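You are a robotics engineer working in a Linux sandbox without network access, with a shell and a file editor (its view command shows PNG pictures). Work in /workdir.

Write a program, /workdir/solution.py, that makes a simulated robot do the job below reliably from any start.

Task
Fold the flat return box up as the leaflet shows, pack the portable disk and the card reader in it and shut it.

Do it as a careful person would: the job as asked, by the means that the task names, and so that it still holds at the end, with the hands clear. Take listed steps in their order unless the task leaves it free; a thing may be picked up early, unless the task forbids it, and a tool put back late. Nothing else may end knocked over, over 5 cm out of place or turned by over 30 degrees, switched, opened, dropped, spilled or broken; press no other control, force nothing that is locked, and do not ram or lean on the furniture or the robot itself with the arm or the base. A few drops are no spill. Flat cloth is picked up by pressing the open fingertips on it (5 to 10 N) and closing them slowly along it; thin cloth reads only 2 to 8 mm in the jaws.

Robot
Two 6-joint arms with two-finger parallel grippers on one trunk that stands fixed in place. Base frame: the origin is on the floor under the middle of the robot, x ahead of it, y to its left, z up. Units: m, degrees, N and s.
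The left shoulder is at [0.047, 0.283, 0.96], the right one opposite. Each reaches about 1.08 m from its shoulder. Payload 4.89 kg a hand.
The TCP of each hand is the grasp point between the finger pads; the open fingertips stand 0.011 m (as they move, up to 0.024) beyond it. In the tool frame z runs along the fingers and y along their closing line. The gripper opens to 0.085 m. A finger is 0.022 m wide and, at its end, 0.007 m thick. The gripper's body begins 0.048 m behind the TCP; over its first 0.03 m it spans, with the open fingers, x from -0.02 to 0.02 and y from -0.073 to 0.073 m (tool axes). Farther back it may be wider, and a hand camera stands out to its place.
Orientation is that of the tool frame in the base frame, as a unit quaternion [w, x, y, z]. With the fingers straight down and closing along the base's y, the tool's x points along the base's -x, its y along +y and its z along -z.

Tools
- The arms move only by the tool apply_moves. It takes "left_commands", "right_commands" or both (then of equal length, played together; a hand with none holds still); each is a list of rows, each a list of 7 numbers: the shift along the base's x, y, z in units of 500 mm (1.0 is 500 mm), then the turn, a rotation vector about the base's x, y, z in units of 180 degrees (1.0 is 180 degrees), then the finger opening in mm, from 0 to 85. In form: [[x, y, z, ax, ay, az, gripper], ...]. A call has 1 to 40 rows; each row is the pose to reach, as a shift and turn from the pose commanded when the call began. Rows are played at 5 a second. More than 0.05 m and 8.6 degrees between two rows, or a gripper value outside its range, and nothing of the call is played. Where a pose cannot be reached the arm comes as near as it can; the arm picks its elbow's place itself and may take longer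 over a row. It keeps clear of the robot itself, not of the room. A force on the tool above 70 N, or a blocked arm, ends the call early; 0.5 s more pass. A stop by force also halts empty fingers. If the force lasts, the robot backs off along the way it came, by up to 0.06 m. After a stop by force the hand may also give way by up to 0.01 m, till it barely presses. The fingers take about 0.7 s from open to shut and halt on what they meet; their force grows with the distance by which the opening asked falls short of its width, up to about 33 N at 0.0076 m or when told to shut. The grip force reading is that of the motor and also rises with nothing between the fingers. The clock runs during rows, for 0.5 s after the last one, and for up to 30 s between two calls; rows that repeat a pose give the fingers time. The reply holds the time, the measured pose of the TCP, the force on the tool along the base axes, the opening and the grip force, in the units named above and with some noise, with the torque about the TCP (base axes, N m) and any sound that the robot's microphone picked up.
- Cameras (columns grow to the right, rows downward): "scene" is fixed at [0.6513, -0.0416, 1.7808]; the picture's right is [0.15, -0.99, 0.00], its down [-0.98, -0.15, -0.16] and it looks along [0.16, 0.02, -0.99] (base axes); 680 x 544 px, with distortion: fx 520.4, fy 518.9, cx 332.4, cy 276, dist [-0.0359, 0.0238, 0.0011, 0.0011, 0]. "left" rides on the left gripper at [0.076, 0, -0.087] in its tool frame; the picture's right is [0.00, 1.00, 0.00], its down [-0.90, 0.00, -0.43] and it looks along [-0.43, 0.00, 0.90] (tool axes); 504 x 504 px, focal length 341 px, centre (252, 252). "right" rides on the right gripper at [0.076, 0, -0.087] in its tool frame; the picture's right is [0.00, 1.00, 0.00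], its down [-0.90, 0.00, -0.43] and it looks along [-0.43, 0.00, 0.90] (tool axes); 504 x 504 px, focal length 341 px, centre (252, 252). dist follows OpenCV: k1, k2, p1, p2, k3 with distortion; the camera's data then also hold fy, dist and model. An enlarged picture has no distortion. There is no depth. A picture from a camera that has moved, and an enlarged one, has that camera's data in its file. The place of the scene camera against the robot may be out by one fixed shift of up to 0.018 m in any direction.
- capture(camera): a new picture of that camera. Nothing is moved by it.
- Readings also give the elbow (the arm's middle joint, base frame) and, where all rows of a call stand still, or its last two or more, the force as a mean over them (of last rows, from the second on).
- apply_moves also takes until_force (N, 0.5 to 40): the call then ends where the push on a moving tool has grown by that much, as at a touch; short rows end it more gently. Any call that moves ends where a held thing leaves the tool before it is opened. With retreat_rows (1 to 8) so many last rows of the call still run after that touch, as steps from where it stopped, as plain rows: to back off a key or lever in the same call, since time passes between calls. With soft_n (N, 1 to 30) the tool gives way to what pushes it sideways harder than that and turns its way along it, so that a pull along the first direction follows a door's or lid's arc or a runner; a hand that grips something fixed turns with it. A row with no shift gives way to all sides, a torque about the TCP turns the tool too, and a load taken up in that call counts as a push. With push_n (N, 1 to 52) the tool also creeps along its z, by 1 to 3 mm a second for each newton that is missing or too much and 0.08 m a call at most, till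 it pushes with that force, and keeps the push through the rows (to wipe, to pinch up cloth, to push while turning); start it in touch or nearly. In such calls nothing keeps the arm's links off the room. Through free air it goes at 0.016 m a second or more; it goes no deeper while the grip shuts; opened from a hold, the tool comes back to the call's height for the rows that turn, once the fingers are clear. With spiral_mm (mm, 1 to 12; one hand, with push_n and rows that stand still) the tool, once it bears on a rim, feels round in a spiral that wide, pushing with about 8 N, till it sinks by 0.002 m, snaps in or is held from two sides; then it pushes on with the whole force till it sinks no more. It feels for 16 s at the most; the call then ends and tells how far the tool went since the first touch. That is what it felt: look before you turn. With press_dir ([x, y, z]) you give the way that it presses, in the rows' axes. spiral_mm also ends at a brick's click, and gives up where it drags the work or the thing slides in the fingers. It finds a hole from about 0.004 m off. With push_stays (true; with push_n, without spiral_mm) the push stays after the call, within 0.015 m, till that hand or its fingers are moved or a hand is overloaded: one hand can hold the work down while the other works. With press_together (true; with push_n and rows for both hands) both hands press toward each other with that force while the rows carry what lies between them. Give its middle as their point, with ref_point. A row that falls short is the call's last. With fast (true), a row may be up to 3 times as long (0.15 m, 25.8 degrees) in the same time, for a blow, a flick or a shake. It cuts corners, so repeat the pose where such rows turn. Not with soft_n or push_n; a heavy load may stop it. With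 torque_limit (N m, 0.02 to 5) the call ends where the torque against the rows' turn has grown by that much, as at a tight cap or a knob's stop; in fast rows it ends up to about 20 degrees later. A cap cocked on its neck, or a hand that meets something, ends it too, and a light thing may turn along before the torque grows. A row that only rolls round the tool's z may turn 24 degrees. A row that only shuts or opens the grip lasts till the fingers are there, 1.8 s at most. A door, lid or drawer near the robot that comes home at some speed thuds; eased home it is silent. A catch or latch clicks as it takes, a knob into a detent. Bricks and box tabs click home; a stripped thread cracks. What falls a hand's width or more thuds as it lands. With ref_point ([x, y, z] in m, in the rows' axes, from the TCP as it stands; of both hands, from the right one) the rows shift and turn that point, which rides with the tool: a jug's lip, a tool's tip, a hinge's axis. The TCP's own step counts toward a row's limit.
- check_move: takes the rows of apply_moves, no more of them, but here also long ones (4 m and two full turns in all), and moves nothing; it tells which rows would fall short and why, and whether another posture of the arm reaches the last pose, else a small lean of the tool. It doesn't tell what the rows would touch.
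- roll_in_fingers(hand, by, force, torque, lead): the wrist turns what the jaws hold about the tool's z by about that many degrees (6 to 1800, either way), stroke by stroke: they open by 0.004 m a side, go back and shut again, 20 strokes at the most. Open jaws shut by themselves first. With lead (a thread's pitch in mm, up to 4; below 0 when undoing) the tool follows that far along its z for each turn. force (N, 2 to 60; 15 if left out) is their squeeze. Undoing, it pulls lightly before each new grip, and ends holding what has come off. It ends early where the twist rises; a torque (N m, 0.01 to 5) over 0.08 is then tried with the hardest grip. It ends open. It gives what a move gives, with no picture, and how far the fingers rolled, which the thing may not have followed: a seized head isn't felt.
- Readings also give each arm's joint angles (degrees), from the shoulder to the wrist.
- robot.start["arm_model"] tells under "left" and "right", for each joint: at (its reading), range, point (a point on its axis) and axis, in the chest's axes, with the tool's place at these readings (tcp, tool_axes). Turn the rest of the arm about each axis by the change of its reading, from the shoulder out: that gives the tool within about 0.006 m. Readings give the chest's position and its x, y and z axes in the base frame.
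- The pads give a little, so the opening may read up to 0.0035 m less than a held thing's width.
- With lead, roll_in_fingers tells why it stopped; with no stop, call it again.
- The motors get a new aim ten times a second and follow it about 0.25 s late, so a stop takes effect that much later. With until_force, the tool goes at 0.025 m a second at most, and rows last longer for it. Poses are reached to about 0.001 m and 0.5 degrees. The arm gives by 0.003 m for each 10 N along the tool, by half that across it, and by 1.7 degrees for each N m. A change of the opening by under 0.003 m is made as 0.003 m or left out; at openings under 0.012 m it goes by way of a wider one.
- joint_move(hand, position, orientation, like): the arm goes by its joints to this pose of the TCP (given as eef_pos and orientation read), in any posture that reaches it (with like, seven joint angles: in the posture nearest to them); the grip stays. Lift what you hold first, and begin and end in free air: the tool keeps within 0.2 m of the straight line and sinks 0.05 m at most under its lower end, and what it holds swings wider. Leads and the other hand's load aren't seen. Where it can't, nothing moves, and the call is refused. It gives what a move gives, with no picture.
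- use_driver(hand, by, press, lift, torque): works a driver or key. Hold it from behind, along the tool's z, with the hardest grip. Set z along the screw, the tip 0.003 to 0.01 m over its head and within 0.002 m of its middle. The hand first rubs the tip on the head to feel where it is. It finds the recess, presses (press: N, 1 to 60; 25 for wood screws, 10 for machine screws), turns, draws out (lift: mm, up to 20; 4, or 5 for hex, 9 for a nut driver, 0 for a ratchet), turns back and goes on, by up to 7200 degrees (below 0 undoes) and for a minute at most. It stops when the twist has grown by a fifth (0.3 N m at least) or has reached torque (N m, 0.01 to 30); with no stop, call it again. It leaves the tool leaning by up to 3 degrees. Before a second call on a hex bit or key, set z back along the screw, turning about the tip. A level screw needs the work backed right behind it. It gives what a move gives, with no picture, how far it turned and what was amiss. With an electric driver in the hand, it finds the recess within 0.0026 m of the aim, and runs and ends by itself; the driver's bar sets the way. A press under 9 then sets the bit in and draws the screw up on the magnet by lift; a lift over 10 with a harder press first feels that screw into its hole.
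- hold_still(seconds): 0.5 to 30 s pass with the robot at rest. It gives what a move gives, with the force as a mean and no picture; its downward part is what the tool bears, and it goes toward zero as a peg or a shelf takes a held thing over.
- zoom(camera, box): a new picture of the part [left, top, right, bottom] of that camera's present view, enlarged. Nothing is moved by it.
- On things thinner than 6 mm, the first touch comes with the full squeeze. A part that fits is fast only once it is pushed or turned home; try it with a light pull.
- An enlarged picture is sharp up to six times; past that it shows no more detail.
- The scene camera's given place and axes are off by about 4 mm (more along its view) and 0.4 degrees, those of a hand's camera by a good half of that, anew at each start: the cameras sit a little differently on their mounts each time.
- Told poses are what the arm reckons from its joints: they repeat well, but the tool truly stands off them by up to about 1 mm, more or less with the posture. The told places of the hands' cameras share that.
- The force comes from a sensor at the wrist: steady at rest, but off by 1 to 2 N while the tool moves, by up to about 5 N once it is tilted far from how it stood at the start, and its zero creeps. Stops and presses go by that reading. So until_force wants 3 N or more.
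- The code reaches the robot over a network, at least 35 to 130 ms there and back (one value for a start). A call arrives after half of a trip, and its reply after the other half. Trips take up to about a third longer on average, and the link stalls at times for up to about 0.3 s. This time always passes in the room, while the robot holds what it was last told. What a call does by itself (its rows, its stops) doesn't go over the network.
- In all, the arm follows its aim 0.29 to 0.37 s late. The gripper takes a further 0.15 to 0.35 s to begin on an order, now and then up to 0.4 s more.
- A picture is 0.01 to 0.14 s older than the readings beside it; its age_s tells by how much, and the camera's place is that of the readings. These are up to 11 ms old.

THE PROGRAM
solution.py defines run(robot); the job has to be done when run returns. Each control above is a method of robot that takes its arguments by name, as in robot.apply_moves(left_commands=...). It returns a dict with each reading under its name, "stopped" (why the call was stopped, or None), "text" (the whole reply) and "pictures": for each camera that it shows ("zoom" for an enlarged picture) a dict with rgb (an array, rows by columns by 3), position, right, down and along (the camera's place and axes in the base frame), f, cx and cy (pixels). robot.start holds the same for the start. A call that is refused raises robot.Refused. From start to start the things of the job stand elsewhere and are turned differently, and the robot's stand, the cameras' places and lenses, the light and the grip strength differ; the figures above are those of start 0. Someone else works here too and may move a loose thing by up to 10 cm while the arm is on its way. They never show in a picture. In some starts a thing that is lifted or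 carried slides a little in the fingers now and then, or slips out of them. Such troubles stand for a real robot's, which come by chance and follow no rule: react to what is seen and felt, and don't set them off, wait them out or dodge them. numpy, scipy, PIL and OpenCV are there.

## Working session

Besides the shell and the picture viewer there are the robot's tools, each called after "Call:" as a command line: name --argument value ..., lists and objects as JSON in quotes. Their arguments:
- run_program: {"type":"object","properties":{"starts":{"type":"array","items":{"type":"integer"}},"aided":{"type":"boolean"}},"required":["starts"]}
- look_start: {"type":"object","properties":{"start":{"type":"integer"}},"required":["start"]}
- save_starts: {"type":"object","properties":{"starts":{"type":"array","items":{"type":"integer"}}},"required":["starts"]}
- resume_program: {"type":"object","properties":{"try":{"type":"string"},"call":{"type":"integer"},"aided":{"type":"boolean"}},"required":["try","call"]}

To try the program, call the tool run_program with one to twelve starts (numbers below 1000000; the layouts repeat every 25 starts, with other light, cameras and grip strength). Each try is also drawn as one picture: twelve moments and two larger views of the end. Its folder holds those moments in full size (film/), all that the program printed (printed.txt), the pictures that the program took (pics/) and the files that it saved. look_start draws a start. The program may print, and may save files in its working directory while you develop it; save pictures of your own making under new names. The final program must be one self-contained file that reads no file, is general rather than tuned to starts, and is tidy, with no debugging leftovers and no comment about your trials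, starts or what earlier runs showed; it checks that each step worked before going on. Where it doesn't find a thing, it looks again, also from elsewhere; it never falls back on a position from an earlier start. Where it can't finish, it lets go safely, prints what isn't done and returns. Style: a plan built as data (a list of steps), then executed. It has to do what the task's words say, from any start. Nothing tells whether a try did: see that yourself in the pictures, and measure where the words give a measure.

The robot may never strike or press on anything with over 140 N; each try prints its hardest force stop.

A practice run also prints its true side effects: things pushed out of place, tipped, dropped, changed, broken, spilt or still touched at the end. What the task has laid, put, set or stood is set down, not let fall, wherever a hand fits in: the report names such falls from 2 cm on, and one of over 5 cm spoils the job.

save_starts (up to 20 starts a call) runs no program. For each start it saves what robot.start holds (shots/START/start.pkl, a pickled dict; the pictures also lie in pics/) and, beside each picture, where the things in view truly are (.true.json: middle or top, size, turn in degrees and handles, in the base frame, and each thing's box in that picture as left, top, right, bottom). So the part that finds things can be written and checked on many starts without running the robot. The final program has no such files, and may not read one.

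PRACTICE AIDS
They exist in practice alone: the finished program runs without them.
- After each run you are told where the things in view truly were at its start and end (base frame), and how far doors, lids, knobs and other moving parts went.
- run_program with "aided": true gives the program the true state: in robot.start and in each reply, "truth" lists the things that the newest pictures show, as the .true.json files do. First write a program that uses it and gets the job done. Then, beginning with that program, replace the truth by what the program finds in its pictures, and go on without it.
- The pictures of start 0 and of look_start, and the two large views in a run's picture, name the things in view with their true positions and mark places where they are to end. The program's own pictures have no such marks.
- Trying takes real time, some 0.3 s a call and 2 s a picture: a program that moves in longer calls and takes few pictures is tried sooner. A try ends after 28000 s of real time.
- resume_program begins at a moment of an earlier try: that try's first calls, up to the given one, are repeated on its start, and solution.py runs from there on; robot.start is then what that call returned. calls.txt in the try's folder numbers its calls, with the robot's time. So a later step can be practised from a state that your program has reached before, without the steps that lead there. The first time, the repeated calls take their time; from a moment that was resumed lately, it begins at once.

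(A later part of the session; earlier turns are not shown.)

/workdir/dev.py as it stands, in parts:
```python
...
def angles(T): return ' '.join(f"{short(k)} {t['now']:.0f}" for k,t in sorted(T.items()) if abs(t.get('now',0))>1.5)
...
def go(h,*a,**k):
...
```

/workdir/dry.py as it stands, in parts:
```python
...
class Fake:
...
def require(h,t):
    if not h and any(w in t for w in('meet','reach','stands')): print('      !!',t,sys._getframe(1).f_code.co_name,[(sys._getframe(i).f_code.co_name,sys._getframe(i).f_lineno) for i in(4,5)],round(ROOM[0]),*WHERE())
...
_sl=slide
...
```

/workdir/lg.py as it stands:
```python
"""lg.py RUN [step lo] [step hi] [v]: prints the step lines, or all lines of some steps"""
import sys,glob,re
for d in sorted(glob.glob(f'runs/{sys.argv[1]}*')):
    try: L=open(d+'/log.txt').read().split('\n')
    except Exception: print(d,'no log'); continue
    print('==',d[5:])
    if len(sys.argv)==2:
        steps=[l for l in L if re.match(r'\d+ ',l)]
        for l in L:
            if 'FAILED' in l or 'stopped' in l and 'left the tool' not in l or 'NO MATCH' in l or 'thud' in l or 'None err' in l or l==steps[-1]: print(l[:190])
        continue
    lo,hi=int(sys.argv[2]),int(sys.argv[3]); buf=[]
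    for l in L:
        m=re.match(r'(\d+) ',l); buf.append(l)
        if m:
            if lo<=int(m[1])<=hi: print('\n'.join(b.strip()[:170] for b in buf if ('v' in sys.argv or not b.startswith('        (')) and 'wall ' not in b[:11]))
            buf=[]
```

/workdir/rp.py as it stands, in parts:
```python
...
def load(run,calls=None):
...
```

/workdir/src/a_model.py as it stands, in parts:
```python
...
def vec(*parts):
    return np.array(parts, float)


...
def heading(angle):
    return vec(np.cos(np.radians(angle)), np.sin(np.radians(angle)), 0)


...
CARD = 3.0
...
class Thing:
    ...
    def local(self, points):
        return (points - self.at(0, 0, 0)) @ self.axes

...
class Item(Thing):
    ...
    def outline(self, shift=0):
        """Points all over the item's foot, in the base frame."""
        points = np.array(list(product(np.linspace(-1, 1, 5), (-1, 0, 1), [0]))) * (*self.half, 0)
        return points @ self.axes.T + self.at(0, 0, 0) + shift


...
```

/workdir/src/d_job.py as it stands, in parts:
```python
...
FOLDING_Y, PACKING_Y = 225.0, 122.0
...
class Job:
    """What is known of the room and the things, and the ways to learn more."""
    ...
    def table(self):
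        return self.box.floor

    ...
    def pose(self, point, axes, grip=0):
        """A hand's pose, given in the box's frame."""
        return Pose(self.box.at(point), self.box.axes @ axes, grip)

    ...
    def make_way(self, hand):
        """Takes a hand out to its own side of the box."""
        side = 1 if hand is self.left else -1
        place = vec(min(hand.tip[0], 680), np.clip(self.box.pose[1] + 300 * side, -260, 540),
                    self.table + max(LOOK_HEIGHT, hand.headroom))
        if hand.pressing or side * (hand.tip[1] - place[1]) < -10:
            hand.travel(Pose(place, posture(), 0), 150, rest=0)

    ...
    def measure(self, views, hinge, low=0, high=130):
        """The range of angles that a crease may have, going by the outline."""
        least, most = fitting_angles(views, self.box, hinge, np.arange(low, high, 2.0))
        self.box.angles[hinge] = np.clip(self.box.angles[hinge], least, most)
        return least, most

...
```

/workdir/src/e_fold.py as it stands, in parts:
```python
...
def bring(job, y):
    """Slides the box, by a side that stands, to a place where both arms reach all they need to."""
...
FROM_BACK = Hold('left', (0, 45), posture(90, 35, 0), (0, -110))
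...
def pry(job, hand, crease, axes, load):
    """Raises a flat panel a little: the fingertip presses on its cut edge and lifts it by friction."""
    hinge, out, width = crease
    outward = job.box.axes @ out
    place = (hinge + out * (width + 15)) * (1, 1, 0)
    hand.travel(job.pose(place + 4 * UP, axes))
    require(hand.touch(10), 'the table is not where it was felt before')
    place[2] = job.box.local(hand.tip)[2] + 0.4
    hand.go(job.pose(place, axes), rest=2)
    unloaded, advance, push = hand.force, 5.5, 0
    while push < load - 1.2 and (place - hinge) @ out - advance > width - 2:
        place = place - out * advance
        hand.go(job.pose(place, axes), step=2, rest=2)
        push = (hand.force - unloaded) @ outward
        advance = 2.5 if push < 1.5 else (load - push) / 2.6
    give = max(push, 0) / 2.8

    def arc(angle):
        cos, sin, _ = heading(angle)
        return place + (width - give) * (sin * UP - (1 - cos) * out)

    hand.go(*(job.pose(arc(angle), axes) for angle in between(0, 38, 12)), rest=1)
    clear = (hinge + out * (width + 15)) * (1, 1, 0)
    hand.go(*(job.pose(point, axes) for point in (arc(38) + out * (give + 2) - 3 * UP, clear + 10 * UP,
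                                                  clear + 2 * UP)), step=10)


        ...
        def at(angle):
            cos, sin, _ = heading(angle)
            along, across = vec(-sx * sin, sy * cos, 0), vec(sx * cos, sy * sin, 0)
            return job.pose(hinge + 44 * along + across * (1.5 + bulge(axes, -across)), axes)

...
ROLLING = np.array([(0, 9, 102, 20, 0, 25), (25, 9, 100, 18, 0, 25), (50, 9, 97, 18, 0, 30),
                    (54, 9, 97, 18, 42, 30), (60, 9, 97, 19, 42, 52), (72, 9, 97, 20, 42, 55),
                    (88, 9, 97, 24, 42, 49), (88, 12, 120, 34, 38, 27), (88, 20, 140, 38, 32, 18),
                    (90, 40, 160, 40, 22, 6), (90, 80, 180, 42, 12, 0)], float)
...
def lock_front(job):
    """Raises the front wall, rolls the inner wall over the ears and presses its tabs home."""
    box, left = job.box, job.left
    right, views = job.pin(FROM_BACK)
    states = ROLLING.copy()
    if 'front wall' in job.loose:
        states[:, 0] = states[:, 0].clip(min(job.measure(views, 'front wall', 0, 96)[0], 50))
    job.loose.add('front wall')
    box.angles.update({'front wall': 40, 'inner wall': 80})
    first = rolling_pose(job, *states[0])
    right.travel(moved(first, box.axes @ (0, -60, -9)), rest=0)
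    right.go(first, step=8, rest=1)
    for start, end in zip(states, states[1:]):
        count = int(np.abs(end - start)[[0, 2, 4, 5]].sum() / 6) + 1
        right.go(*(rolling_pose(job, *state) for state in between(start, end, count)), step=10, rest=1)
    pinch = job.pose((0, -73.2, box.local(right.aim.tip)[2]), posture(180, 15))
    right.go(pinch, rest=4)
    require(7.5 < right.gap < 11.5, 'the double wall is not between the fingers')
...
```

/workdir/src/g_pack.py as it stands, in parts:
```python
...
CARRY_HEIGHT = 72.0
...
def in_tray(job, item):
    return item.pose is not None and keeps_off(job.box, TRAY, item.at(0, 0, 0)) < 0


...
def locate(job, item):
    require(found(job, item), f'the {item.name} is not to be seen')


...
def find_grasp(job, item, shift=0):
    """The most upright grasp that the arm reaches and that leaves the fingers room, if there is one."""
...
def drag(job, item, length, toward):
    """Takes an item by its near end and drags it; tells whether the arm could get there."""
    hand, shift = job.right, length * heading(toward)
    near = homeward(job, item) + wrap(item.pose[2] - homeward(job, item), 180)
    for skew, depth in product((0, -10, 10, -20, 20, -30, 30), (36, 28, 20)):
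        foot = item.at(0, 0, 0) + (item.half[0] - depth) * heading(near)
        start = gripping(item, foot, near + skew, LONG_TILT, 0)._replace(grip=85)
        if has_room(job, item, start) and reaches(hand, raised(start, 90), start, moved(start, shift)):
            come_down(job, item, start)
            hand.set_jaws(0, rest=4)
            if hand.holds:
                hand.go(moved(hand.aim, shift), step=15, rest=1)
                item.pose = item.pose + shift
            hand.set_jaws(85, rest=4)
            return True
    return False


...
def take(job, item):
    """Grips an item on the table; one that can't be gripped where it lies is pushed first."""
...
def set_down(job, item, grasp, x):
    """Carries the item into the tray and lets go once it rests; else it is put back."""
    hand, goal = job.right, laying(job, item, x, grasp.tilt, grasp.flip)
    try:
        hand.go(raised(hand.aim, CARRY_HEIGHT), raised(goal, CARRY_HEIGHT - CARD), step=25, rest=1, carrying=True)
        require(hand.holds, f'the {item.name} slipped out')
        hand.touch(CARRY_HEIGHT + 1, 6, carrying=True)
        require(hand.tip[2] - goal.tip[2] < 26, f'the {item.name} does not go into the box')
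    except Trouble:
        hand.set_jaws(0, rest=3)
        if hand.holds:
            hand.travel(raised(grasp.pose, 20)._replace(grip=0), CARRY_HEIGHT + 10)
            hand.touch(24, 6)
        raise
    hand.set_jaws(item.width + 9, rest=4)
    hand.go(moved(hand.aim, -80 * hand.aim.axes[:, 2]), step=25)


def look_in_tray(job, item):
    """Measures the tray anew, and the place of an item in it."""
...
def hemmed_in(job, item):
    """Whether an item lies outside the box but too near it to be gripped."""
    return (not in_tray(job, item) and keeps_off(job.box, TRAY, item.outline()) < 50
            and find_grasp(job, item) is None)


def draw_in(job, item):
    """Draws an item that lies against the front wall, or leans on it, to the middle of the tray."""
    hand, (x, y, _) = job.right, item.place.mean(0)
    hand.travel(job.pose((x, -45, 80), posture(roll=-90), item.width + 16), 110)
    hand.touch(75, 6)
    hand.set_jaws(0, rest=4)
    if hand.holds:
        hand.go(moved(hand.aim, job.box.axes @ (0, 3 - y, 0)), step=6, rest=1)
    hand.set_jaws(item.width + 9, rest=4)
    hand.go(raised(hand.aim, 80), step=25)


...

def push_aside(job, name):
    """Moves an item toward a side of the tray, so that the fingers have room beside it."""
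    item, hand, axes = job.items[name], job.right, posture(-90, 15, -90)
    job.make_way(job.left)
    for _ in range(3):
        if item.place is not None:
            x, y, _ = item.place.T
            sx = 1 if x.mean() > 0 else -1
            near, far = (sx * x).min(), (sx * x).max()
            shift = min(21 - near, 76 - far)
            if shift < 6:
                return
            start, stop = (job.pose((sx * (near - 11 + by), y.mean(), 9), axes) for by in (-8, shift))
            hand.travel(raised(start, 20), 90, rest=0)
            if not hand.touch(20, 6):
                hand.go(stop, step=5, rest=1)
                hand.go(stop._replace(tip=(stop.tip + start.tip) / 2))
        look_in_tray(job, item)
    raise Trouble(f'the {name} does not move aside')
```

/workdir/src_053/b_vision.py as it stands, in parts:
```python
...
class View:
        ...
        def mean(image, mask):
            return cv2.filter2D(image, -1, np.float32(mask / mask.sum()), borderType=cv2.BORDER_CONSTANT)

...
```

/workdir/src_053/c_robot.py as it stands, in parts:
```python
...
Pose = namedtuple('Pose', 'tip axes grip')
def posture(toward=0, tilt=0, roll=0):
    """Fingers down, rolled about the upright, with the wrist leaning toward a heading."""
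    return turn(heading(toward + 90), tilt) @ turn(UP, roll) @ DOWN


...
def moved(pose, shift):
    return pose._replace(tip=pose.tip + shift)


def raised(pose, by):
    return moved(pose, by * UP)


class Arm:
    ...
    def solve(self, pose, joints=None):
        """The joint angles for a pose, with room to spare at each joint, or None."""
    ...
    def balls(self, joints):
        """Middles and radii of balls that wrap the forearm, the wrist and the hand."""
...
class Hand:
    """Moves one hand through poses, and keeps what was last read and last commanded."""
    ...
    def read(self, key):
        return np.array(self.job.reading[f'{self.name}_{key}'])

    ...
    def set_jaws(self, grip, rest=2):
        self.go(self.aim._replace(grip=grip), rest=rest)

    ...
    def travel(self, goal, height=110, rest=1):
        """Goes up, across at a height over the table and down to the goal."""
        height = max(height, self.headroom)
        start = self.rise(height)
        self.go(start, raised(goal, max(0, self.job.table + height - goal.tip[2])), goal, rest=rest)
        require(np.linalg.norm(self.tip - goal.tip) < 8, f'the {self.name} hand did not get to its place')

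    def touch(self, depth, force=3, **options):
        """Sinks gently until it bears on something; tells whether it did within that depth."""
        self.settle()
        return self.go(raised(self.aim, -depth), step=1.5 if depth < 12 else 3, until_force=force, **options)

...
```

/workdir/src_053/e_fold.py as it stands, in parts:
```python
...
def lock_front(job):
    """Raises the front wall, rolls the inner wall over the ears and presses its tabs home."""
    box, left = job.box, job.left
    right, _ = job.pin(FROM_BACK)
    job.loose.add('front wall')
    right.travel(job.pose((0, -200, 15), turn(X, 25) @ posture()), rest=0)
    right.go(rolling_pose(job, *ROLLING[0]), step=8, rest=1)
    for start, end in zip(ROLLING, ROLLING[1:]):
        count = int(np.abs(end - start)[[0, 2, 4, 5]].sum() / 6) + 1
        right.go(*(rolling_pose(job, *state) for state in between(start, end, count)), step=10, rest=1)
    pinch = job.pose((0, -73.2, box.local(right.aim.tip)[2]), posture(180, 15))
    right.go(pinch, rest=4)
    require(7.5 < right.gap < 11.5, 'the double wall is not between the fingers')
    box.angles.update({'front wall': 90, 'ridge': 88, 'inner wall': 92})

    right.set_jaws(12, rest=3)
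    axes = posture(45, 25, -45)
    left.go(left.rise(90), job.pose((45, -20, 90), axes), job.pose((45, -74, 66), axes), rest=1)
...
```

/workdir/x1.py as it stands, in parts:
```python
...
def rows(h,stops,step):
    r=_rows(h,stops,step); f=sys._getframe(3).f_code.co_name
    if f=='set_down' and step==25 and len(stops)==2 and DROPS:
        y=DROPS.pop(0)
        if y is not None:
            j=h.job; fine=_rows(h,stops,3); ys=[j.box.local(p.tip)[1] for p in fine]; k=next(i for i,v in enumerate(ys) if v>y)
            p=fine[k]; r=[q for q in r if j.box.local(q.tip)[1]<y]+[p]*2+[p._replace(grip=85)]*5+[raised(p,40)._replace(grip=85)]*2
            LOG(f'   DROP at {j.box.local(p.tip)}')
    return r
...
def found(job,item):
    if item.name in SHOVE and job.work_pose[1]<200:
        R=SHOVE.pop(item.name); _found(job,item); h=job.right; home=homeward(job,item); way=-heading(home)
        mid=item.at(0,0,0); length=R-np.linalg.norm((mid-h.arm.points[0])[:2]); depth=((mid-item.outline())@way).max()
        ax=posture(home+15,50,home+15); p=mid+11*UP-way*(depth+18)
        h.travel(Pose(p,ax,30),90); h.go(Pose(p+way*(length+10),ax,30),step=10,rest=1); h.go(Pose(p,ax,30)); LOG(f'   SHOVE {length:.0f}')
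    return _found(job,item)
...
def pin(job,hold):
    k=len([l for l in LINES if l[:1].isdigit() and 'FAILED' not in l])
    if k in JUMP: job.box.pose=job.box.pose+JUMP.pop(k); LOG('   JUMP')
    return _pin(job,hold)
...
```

```bash
cd /workdir && python3 lg.py 055_start30 15 15 | cut -c1-110 | head -24; python3 lg.py 055_start48 15 17 v | grep -v "travel\|match" | cut -c1-110 | head -48; for s in 28 30; do grep -A12 JUMP runs/055_start$s/log.txt | cut -c1-130; done
```

```text
== 055_start30
[227] seen portable disk [ 705. -128.  -49.] err [ 2. -1.  0.]
DROP at [  5.4 -70.9  73.4]
15 pack the portable disk FAILED [234] Trouble('the portable disk slipped out') line [1426, 1375, 22]
[238] match l bw 25 f 63 lw 87 lid 1 rw 87 [738.4 124.1  -0.1] err [-1.4 -0.5 -0.3] | bw 26 fw 90 iw 92 lbe 88
[241] seen portable disk None err
[246] seen portable disk [759.  52. -80.] err [16.  0. -2.] in box [ 20.7 -72.    0. ]
[248] match r bw 26 f 63 lw 88 lid 1 rw 87 [742.5 123.5  -0.2] err [ 2.7 -1.1 -0.4] | bw 26 fw 90 iw 92 lbe 88
[248] seen portable disk None err
15 pack the portable disk FAILED [248] Trouble('the portable disk is not in the box') line [1431, 1395, 22]
[251] match l bw 25 f 61 lw 87 lid 1 rw 88 [738.5 123.9  -0.2] err [-1.3 -0.7 -0.3] | bw 26 fw 90 iw 92 lbe 88
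[256] seen portable disk [759.  52. -80.] err [16.  0. -2.] in box [ 20.7 -71.8   0. ]
[258] match r bw 26 f 61 lw 88 lid 1 rw 88 [742.7 123.2  -0.1] err [ 2.9 -1.4 -0.3] | bw 26 fw 90 iw 92 lbe 88
[258] seen portable disk None err
15 pack the portable disk FAILED [258] Trouble('the portable disk is not in the box') line [1431, 1395, 22]
== 055_start48
(210) ease_off r [-2.5 14.2 34.9] F [-0.4 -0.7 -1. ] gap 0.0
[212] seen portable disk [ 760.6 -176.8    3.9] err [ 1.6  2.2 -0.1]
(215) take r [  18.7 -300.8   19.7] F [0.6 1.  1.1] gap 74.8
(216) touch r [  18.5 -299.8    1.8] F [0.4 0.4 0.6] gap 74.8
(217) set_jaws r [  17.9 -300.1    2.1] F [0.8 0.7 2.3] gap 51.9
DROP at [ 21.5 -39.3  73.4]
(218) set_down r [ 21.2 -39.1 113.8] F [-0.2 -0.  -0.1] gap 85.3
(219) set_jaws r [ 21.2 -39.1 113.8] F [ 0.2  0.1 -0.9] gap 0.0
15 pack the portable disk FAILED [219] Trouble('the portable disk slipped out') line [1426, 1375, 22]
[226] seen portable disk None err
[231] seen portable disk [750. 112. -90.] err [2. 5. 0.] in box [ 11.  -11.9   0. ]
[233] seen portable disk [750. 112. -90.] err [2. 5. 0.] in box [  9. -14.   0.]
(235) touch r [  8.7 -45.3   4.5] F [ 0.4  0.2 -0.5] gap 68.4
(236) set_jaws r [  8.7 -45.3   4.8] F [ 0.7 -0.1  0.1] gap 52.5
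(237) draw_in r [  8.6 -28.5   4.9] F [ 1.1 -0.9  0. ] gap 52.5
(238) set_jaws r [  8.6 -28.5   4.9] F [ 1.1 -0.7  0.1] gap 61.2
(239) draw_in r [  8.6 -28.8  85. ] F [ 0.4 -0.4  0.5] gap 61.2
[241] seen portable disk [750. 127. -90.] err [ 1.  3. -1.] in box [9.2 1.2 0. ]
15 he portable disk [241] 598s room 302 err [0.6 1.  0.1] | bw 26 fw 90 iw 90 lbe 88 lfe 90 llw 87 ls 89 lf 63
(243) touch r [-35.4   2.    8.4] F [ 0.2  0.1 -0.3] gap 0.0
(244) push_aside r [9.2 0.8 8.6] F [-0.2  0.   0. ] gap 0.0
(245) push_aside r [-13.1   0.5   8.2] F [0.  0.5 0. ] gap 0.0
[247] seen portable disk [792. 130. -90.] err [ 3.  5. -2.] in box [51.4  4.2  0. ]
16  beside the disk [247] 612s room 283 err [0.5 0.9 0.1] | bw 26 fw 90 iw 90 lbe 88 lfe 90 llw 87 ls 89 lf 63
[249] seen card reader [1010.  -122.3  -65.6] err [1.  2.7 0.4]
(251) found r [ 306.8 -236.4   11.7] F [ 0.4 -3.  -0.6] gap 29.9
(252) found r [ 227.  -261.9   10.7] F [ 2.  -2.9 -1.1] gap 29.9
SHOVE 75
[254] seen card reader [1075.6  -97.8  -57.2] err [ 2.6  2.2 -0.2]
[256] seen card reader [1075.9  -98.1  -57.1] err [ 2.9  1.9 -0.1]
(258) touch r [ 320.3 -269.4   11.6] F [ 1.3 -3.3 -1. ] gap 0.0
(259) swivel r [ 352.7 -249.5   11.9] F [ 0.2 -3.5  0.1] gap 0.0
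(260) swivel r [ 320.6 -268.8   10.6] F [ 2.  -3.6 -2. ] gap 0.0
[262] seen card reader [1090.1  -80.5  -39.1] err [ 2.1  3.5 -0.1]
17 pack the card reader FAILED [262] Trouble('the card reader cannot be moved to a better place') line [1426, 
[268] seen card reader [1090.4  -80.7  -39. ] err [ 2.4  3.3 -0. ]
17 pack the card reader FAILED [268] Trouble('the card reader cannot be moved to a better place') line [1426, 
[275] seen card reader [1090.   -80.7  -39.1] err [ 2.   3.3 -0.1]
17 pack the card reader FAILED [275] Trouble('the card reader cannot be moved to a better place') line [1426, 
layout 3 {'JUMP': {1: (-60, 70, 0)}, 'DROPS': [-110, None, -75]}
0 ind the flat box [20] 46s room 250 err [-0.4 -0.3  0.5] | 
      wall 67 pics 12 moves 39 cpu 13
   JUMP
        (21) travel l [-60.8 296.5 190.8] F [ 0.1 -0.4  0.6] gap 0.0
        (22) travel r [ 14.7 -35.2  13.2] F [ 0.3  0.9 -0.3] gap 0.0
        (23) press r [ 15.1 -35.1   8.3] F [-4.5 -1.9 25.5] gap 0.0
        (24) travel l [  1.2 115.4 189.8] F [ 0.  -0.1  0.3] gap 0.0
   [25] NO MATCH l  [715.8 208.8  -4.7] err [-60.7  69.5   0.4] | 
   [26] NO MATCH l  [715.8 208.8  -4.7] err [-60.7  69.5   0.4] | 
   [26] NO MATCH l  [715.8 208.8  -4.7] err [-60.7  69.5   0.4] | 
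   [26] match l  [776.4 138.8  -4.8] err [-0.1 -0.5  0.3] | 
        (27) travel l [ -0.6  79.8 189.4] F [ 0.1 -0.4  0.7] gap 0.0
   [28] match l  [776.1 139.1  -4.7] err [-0.3 -0.2  0.4] | 
        (29) travel l [-120.7  291.2  190. ] F [-0.3 -0.4  0.4] gap 0.0
        (30) ease_off r [-50.8  28.9  34.4] F [ 1.2  1.4 -1.1] gap 0.0
layout 5 {'JUMP': {3: (50, -70, 0)}, 'DROPS': [-72]}
0 ind the flat box [20] 46s room 264 err [-1.5 -0.2 -0.3] | 
      wall 66 pics 12 moves 42 cpu 12
        (21) travel l [15.3 34.6 13.4] F [ 1.5  1.  -0.3] gap 0.0
        (22) press l [15.5 34.5  9. ] F [-5.4  3.5 26.6] gap 0.0
        (23) travel r [ -78.9 -135.5  189.4] F [-0.5  0.4  0.2] gap 0.0
   [24] match r  [837.4 110.   25.7] err [-1.2 -0.  -0.2] | 
        (25) travel r [-159.9  -24.6    4.8] F [-0.1  0.6  0.8] gap 0.0
        (26) touch r [-159.6  -24.3    0.2] F [-0.8 -0.1  1.8] gap 0.0 touch
        (27) pry r [-160.3  -25.2    0.9] F [-0.5  0.8  0.6] gap 0.0
        (28) pry r [-154.3  -25.5    0.3] F [-0.3  0.6 -0.3] gap 0.0
        (29) pry r [-154.   -25.7    0.2] F [-3.8  0.1  1.4] gap 0.0
        (30) pry r [-153.3  -25.8    0.4] F [-16.5  -1.5   2.7] gap 0.0
--
   JUMP
        (48) travel l [-107.3  299.1  189.6] F [ 0.  -0.4 -0.4] gap 0.0
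        (49) travel r [-16.2 -34.8  14. ] F [-1.7 -0.8  0. ] gap 0.0
        (50) press r [-16.1 -34.5   9.5] F [-8.1 -3.3 26.3] gap 0.0
        (51) travel l [110.  110.2 189.9] F [-0.4  0.6 -0.1] gap 0.0
   [52] NO MATCH l ls 93 [785.6 154.7  -0.3] err [ 48.8 -69.5  -0.3] | lbe -38 lfe -38 ls 84
   [53] NO MATCH l ls 93 [785.6 154.7  -0.3] err [ 48.8 -69.5  -0.3] | lbe -38 lfe -38 ls 84
   [53] NO MATCH l ls 93 [785.6 154.7  -0.3] err [ 48.8 -69.5  -0.3] | lbe -38 lfe -38 ls 84
      left side 86..128
   [53] match l ls 84 [735.1 224.7  -0.3] err [-1.7  0.5 -0.3] | lbe -38 lfe -38 ls 84
        (54) travel l [ 77.   77.9 189.3] F [-0.6  0.2 -0.9] gap 0.0
   [55] match l ls 84 [735.3 225.1  -0.3] err [-1.6  0.7 -0.2] | lbe -38 lfe -38 ls 84
        (56) travel l [-56.5 299.8 190.5] F [-0.   0.6 -0.2] gap 0.0
```

```bash
cd /workdir && cat > t3.py <<'EOF'
import sys; sys.argv=['x']
exec(open('dry.py').read())
d=pickle.load(open('shots/0/start.pkl','rb')); job=Job(Fake(d)); arm=job.right.arm; job.box.floor=740
print(arm.points,arm.limits)
for tilt in (45,55,62,68,74):
  out=[]
  for skew in (-60,-40,-25,-12,0,12,25,40,60):
    best=None
    for r in range(980,1160,5):
        tip=vec(*arm.points[0][:2],750)+r*heading(15); p=Pose(tip,posture(195+skew,tilt,195+skew),0); j=arm.solve(p)
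        if j is not None and j[2]>8:
            c,rad=arm.balls(j); best=(r,round((c[:,2]-rad)[:48].min()-740),round(j[4]))
    out.append(best)
  print(tilt,out)
EOF
python3 t3.py
```

```text
[[  60. -420.  960.]
 [  64. -282.  960.]
 [ 211. -417. 1358.]
 [ 594. -426. 1274.]
 [ 597. -299. 1274.]
 [ 697. -302. 1174.]] [[-170.  -95.    2.  -66. -170. -175.]
 [ 170.  112.  164.  273.  170.  175.]]
45 [(990, 43, 129), (1035, 43, 117), (1060, 43, 105), None, None, (1075, 43, 74), (1065, 43, 64), (1045, 43, 54), (1000, 43, 46)]
55 [(990, 22, 137), (1035, 22, 122), (1065, 22, 108), None, None, (1085, 22, 71), (1070, 22, 58), (1050, 22, 46), (1005, 22, 36)]
62 [(980, 7, 143), (1030, 3, 126), (1060, -2, 110), None, None, (1085, -1, 69), (1070, 3, 55), (1045, 7, 41), (1005, 7, 29)]
68 [None, (1020, -28, 128), None, None, None, None, (1065, -28, 52), (1040, -19, 37), (1000, -7, 23)]
74 [None, (1005, -60, 130), None, None, None, None, (1050, -60, 50), (1020, -53, 33), (995, -20, 17)]
```

```bash
cd /workdir && python3 - <<'EOF'
def sub(f,a,b,n=1):
    s=open(f).read(); assert s.count(a)>=1,(f,a); open(f,'w').write(s.replace(a,b) if n==0 else s.replace(a,b,n))
sub('src/e_fold.py','''    require(hand.touch(10), 'the table is not where it was felt before')
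    place[2] = job.box.local(hand.tip)[2] + 0.4
''','''    # There is nothing to touch where the panel overhangs the table.
    place[2] = 0.4 + (job.box.local(hand.tip)[2] if hand.touch(10) else 0)
''')
sub('src/e_fold.py','''    right, views = job.pin(FROM_BACK)
    states = ROLLING.copy()
    if 'front wall' in job.loose:
        states[:, 0] = states[:, 0].clip(min(job.measure(views, 'front wall', 0, 96)[0], 50))
    job.loose.add('front wall')
    box.angles.update({'front wall': 40, 'inner wall': 80})
''','''    right, _ = job.pin(FROM_BACK)
    states = ROLLING.copy()
    if 'front wall' in job.loose:
        states[:, 0] = states[:, 0].clip(45)
    job.loose.add('front wall')
    box.angles.update({'front wall': 45, 'inner wall': 70})
''')
f='src/g_pack.py'
s=open(f).read()
a=s.index('def draw_in'); b=s.index('def push_aside')
s=s[:a]+'''def at_front_wall(job, item):
    return in_tray(job, item) and job.box.local(item.outline())[:, 1].min() < -62


def draw_in(job, item):
    """Draws an item that lies at the front wall, or on it, to the middle of the tray."""
    hand, (x, y, _) = job.right, job.box.local(item.at(0, 0, 0))
    height, grip = (np.interp(y, (-70, -25), ends) for ends in ((48, 5), (85, item.width + 16)))
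    hand.travel(job.pose((x, -45, 85), posture(roll=-90), grip), 110)
    hand.touch(85 - height, 6)
    hand.set_jaws(0, rest=4)
    if hand.holds:
        hand.go(moved(hand.aim, job.box.axes @ (0, 3 - y, 0)), step=6, rest=1)
        hand.touch(height, 10)
    hand.set_jaws(item.width + 9, rest=4)
    hand.go(raised(hand.aim, 80), step=25)


def pack(job, name):
    """Lays an item in the tray, lengthwise and beside whatever is there already."""
    item = job.items[name]
    if not found(job, item) or hemmed_in(job, item):
        bring(job, PACKING_Y + 90)
        locate(job, item)
    if not in_tray(job, item):
        taken = [other.place[:, 0].mean() for other in job.items.values()
                 if other is not item and other.place is not None]
        set_down(job, item, take(job, item), -24 * np.sign(taken[0]) if taken else 22)
    elif at_front_wall(job, item):
        draw_in(job, item)
    if job.work_pose[1] != PACKING_Y:
        bring(job, PACKING_Y)
        job.make_way(job.left)
    look_in_tray(job, item)
    require(not at_front_wall(job, item), f'the {name} leaves no room for the flap')


'''+s[b:]
open(f,'w').write(s)
sub(f,'''        hand.go(raised(hand.aim, CARRY_HEIGHT), raised(goal, CARRY_HEIGHT - CARD), step=25, rest=1, carrying=True)
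''','''        above = raised(goal, CARRY_HEIGHT - CARD)
        hand.go(raised(hand.aim, CARRY_HEIGHT), moved(above, job.box.axes @ (0, -140, 0)), above,
                step=25, rest=1, carrying=True)
''')
sub(f,"product((0, -10, 10, -20, 20, -30, 30), (36, 28, 20))","product((0, -10, 10, -20, 20, -30, 30, -40, 40), (36, 28, 20, 14))")
EOF
sed -i 's/len(stops)==2 and DROPS/len(stops)==3 and DROPS/' x1.py
cat > t3.py <<'EOF'
import sys; sys.argv=['x']
exec(open('dry.py').read())
d=pickle.load(open('shots/0/start.pkl','rb')); job=Job(Fake(d)); arm=job.right.arm; job.box.floor=740; job.box.pose=job.work_pose=vec(765,122,0); job.corner=vec(640,-420)
come_down=lambda job,item,p:print(sys._getframe(1).f_code.co_name,{k:v for k,v in sys._getframe(1).f_locals.items() if k in('skew','tilt') or k=='depth' and v%1==0},end='; ')
Hand.go=lambda *a,**k:0; Hand.set_jaws=lambda *a,**k:0
it=job.items['card reader']; it.floor=740
for r in (1040,1060,1080):
  for rel in (0,30,60,90,-60,-30):
    it.pose=vec(*(arm.points[0]+r*heading(15))[:2],15+rel); print(r,rel,end=' '); t=time.time()
    try: _sl(job,it,lambda s:find_grasp(job,it,s) and find_grasp(job,it,.75*s))
    except Trouble: print('FAIL',end=' ')
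    print(f'{time.time()-t:.0f}s')
EOF
python3 t3.py
```

```text
1040 0 drag {'skew': 10, 'depth': 36}; 21s
1040 30 drag {'skew': 0, 'depth': 36}; 16s
1040 60 drag {'skew': -20, 'depth': 36}; 13s
1040 90 swivel {'skew': 15}; 15s
1040 -60 drag {'skew': 20, 'depth': 20}; 14s
1040 -30 drag {'skew': 0, 'depth': 36}; 18s
1060 0 drag {'skew': 10, 'depth': 36}; 15s
1060 30 drag {'skew': 0, 'depth': 36}; 15s
1060 60 drag {'skew': -30, 'depth': 36}; 12s
1060 90 swivel {'skew': 15}; 13s
1060 -60 drag {'skew': 30, 'depth': 20}; 11s
1060 -30 drag {'skew': 0, 'depth': 28}; 12s
1080 0 drag {'skew': 10, 'depth': 36}; 14s
1080 30 drag {'skew': 0, 'depth': 14}; 13s
1080 60 drag {'skew': -40, 'depth': 28}; 8s
1080 90 swivel {'skew': 15}; 7s
1080 -60 14s
1080 -30 drag {'skew': 40, 'depth': 36}; 10s
```

```bash
cd /workdir && cat >> x1.py <<'EOF'
VAR={4:{'SHOVE':{'card reader':1065},'DROPS':[-55]},0:{'DROPS':[-62,-60],'FLUB':[61,0]},16:{'SHOVE':{'card reader':1050}},23:{'SHOVE':{'card reader':1050},'DROPS':[-82]},
 5:{'DROPS':[-72,-80]},6:{'JUMP':{11:(30,-80,0)},'DROPS':[-48,-100]}}
EOF
python3 dry.py 0 3 16 18 && python3 build.py loud=0 stop=0 extra=x1.py
```

```text
start 0
start 3
start 16
      slide card reader [1024. -329.  -61.] -> [ 998. -344.  -61.]
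start 18
      slide portable disk [1008.  -60.  -59.] -> [ 897. -127.  -59.]
```

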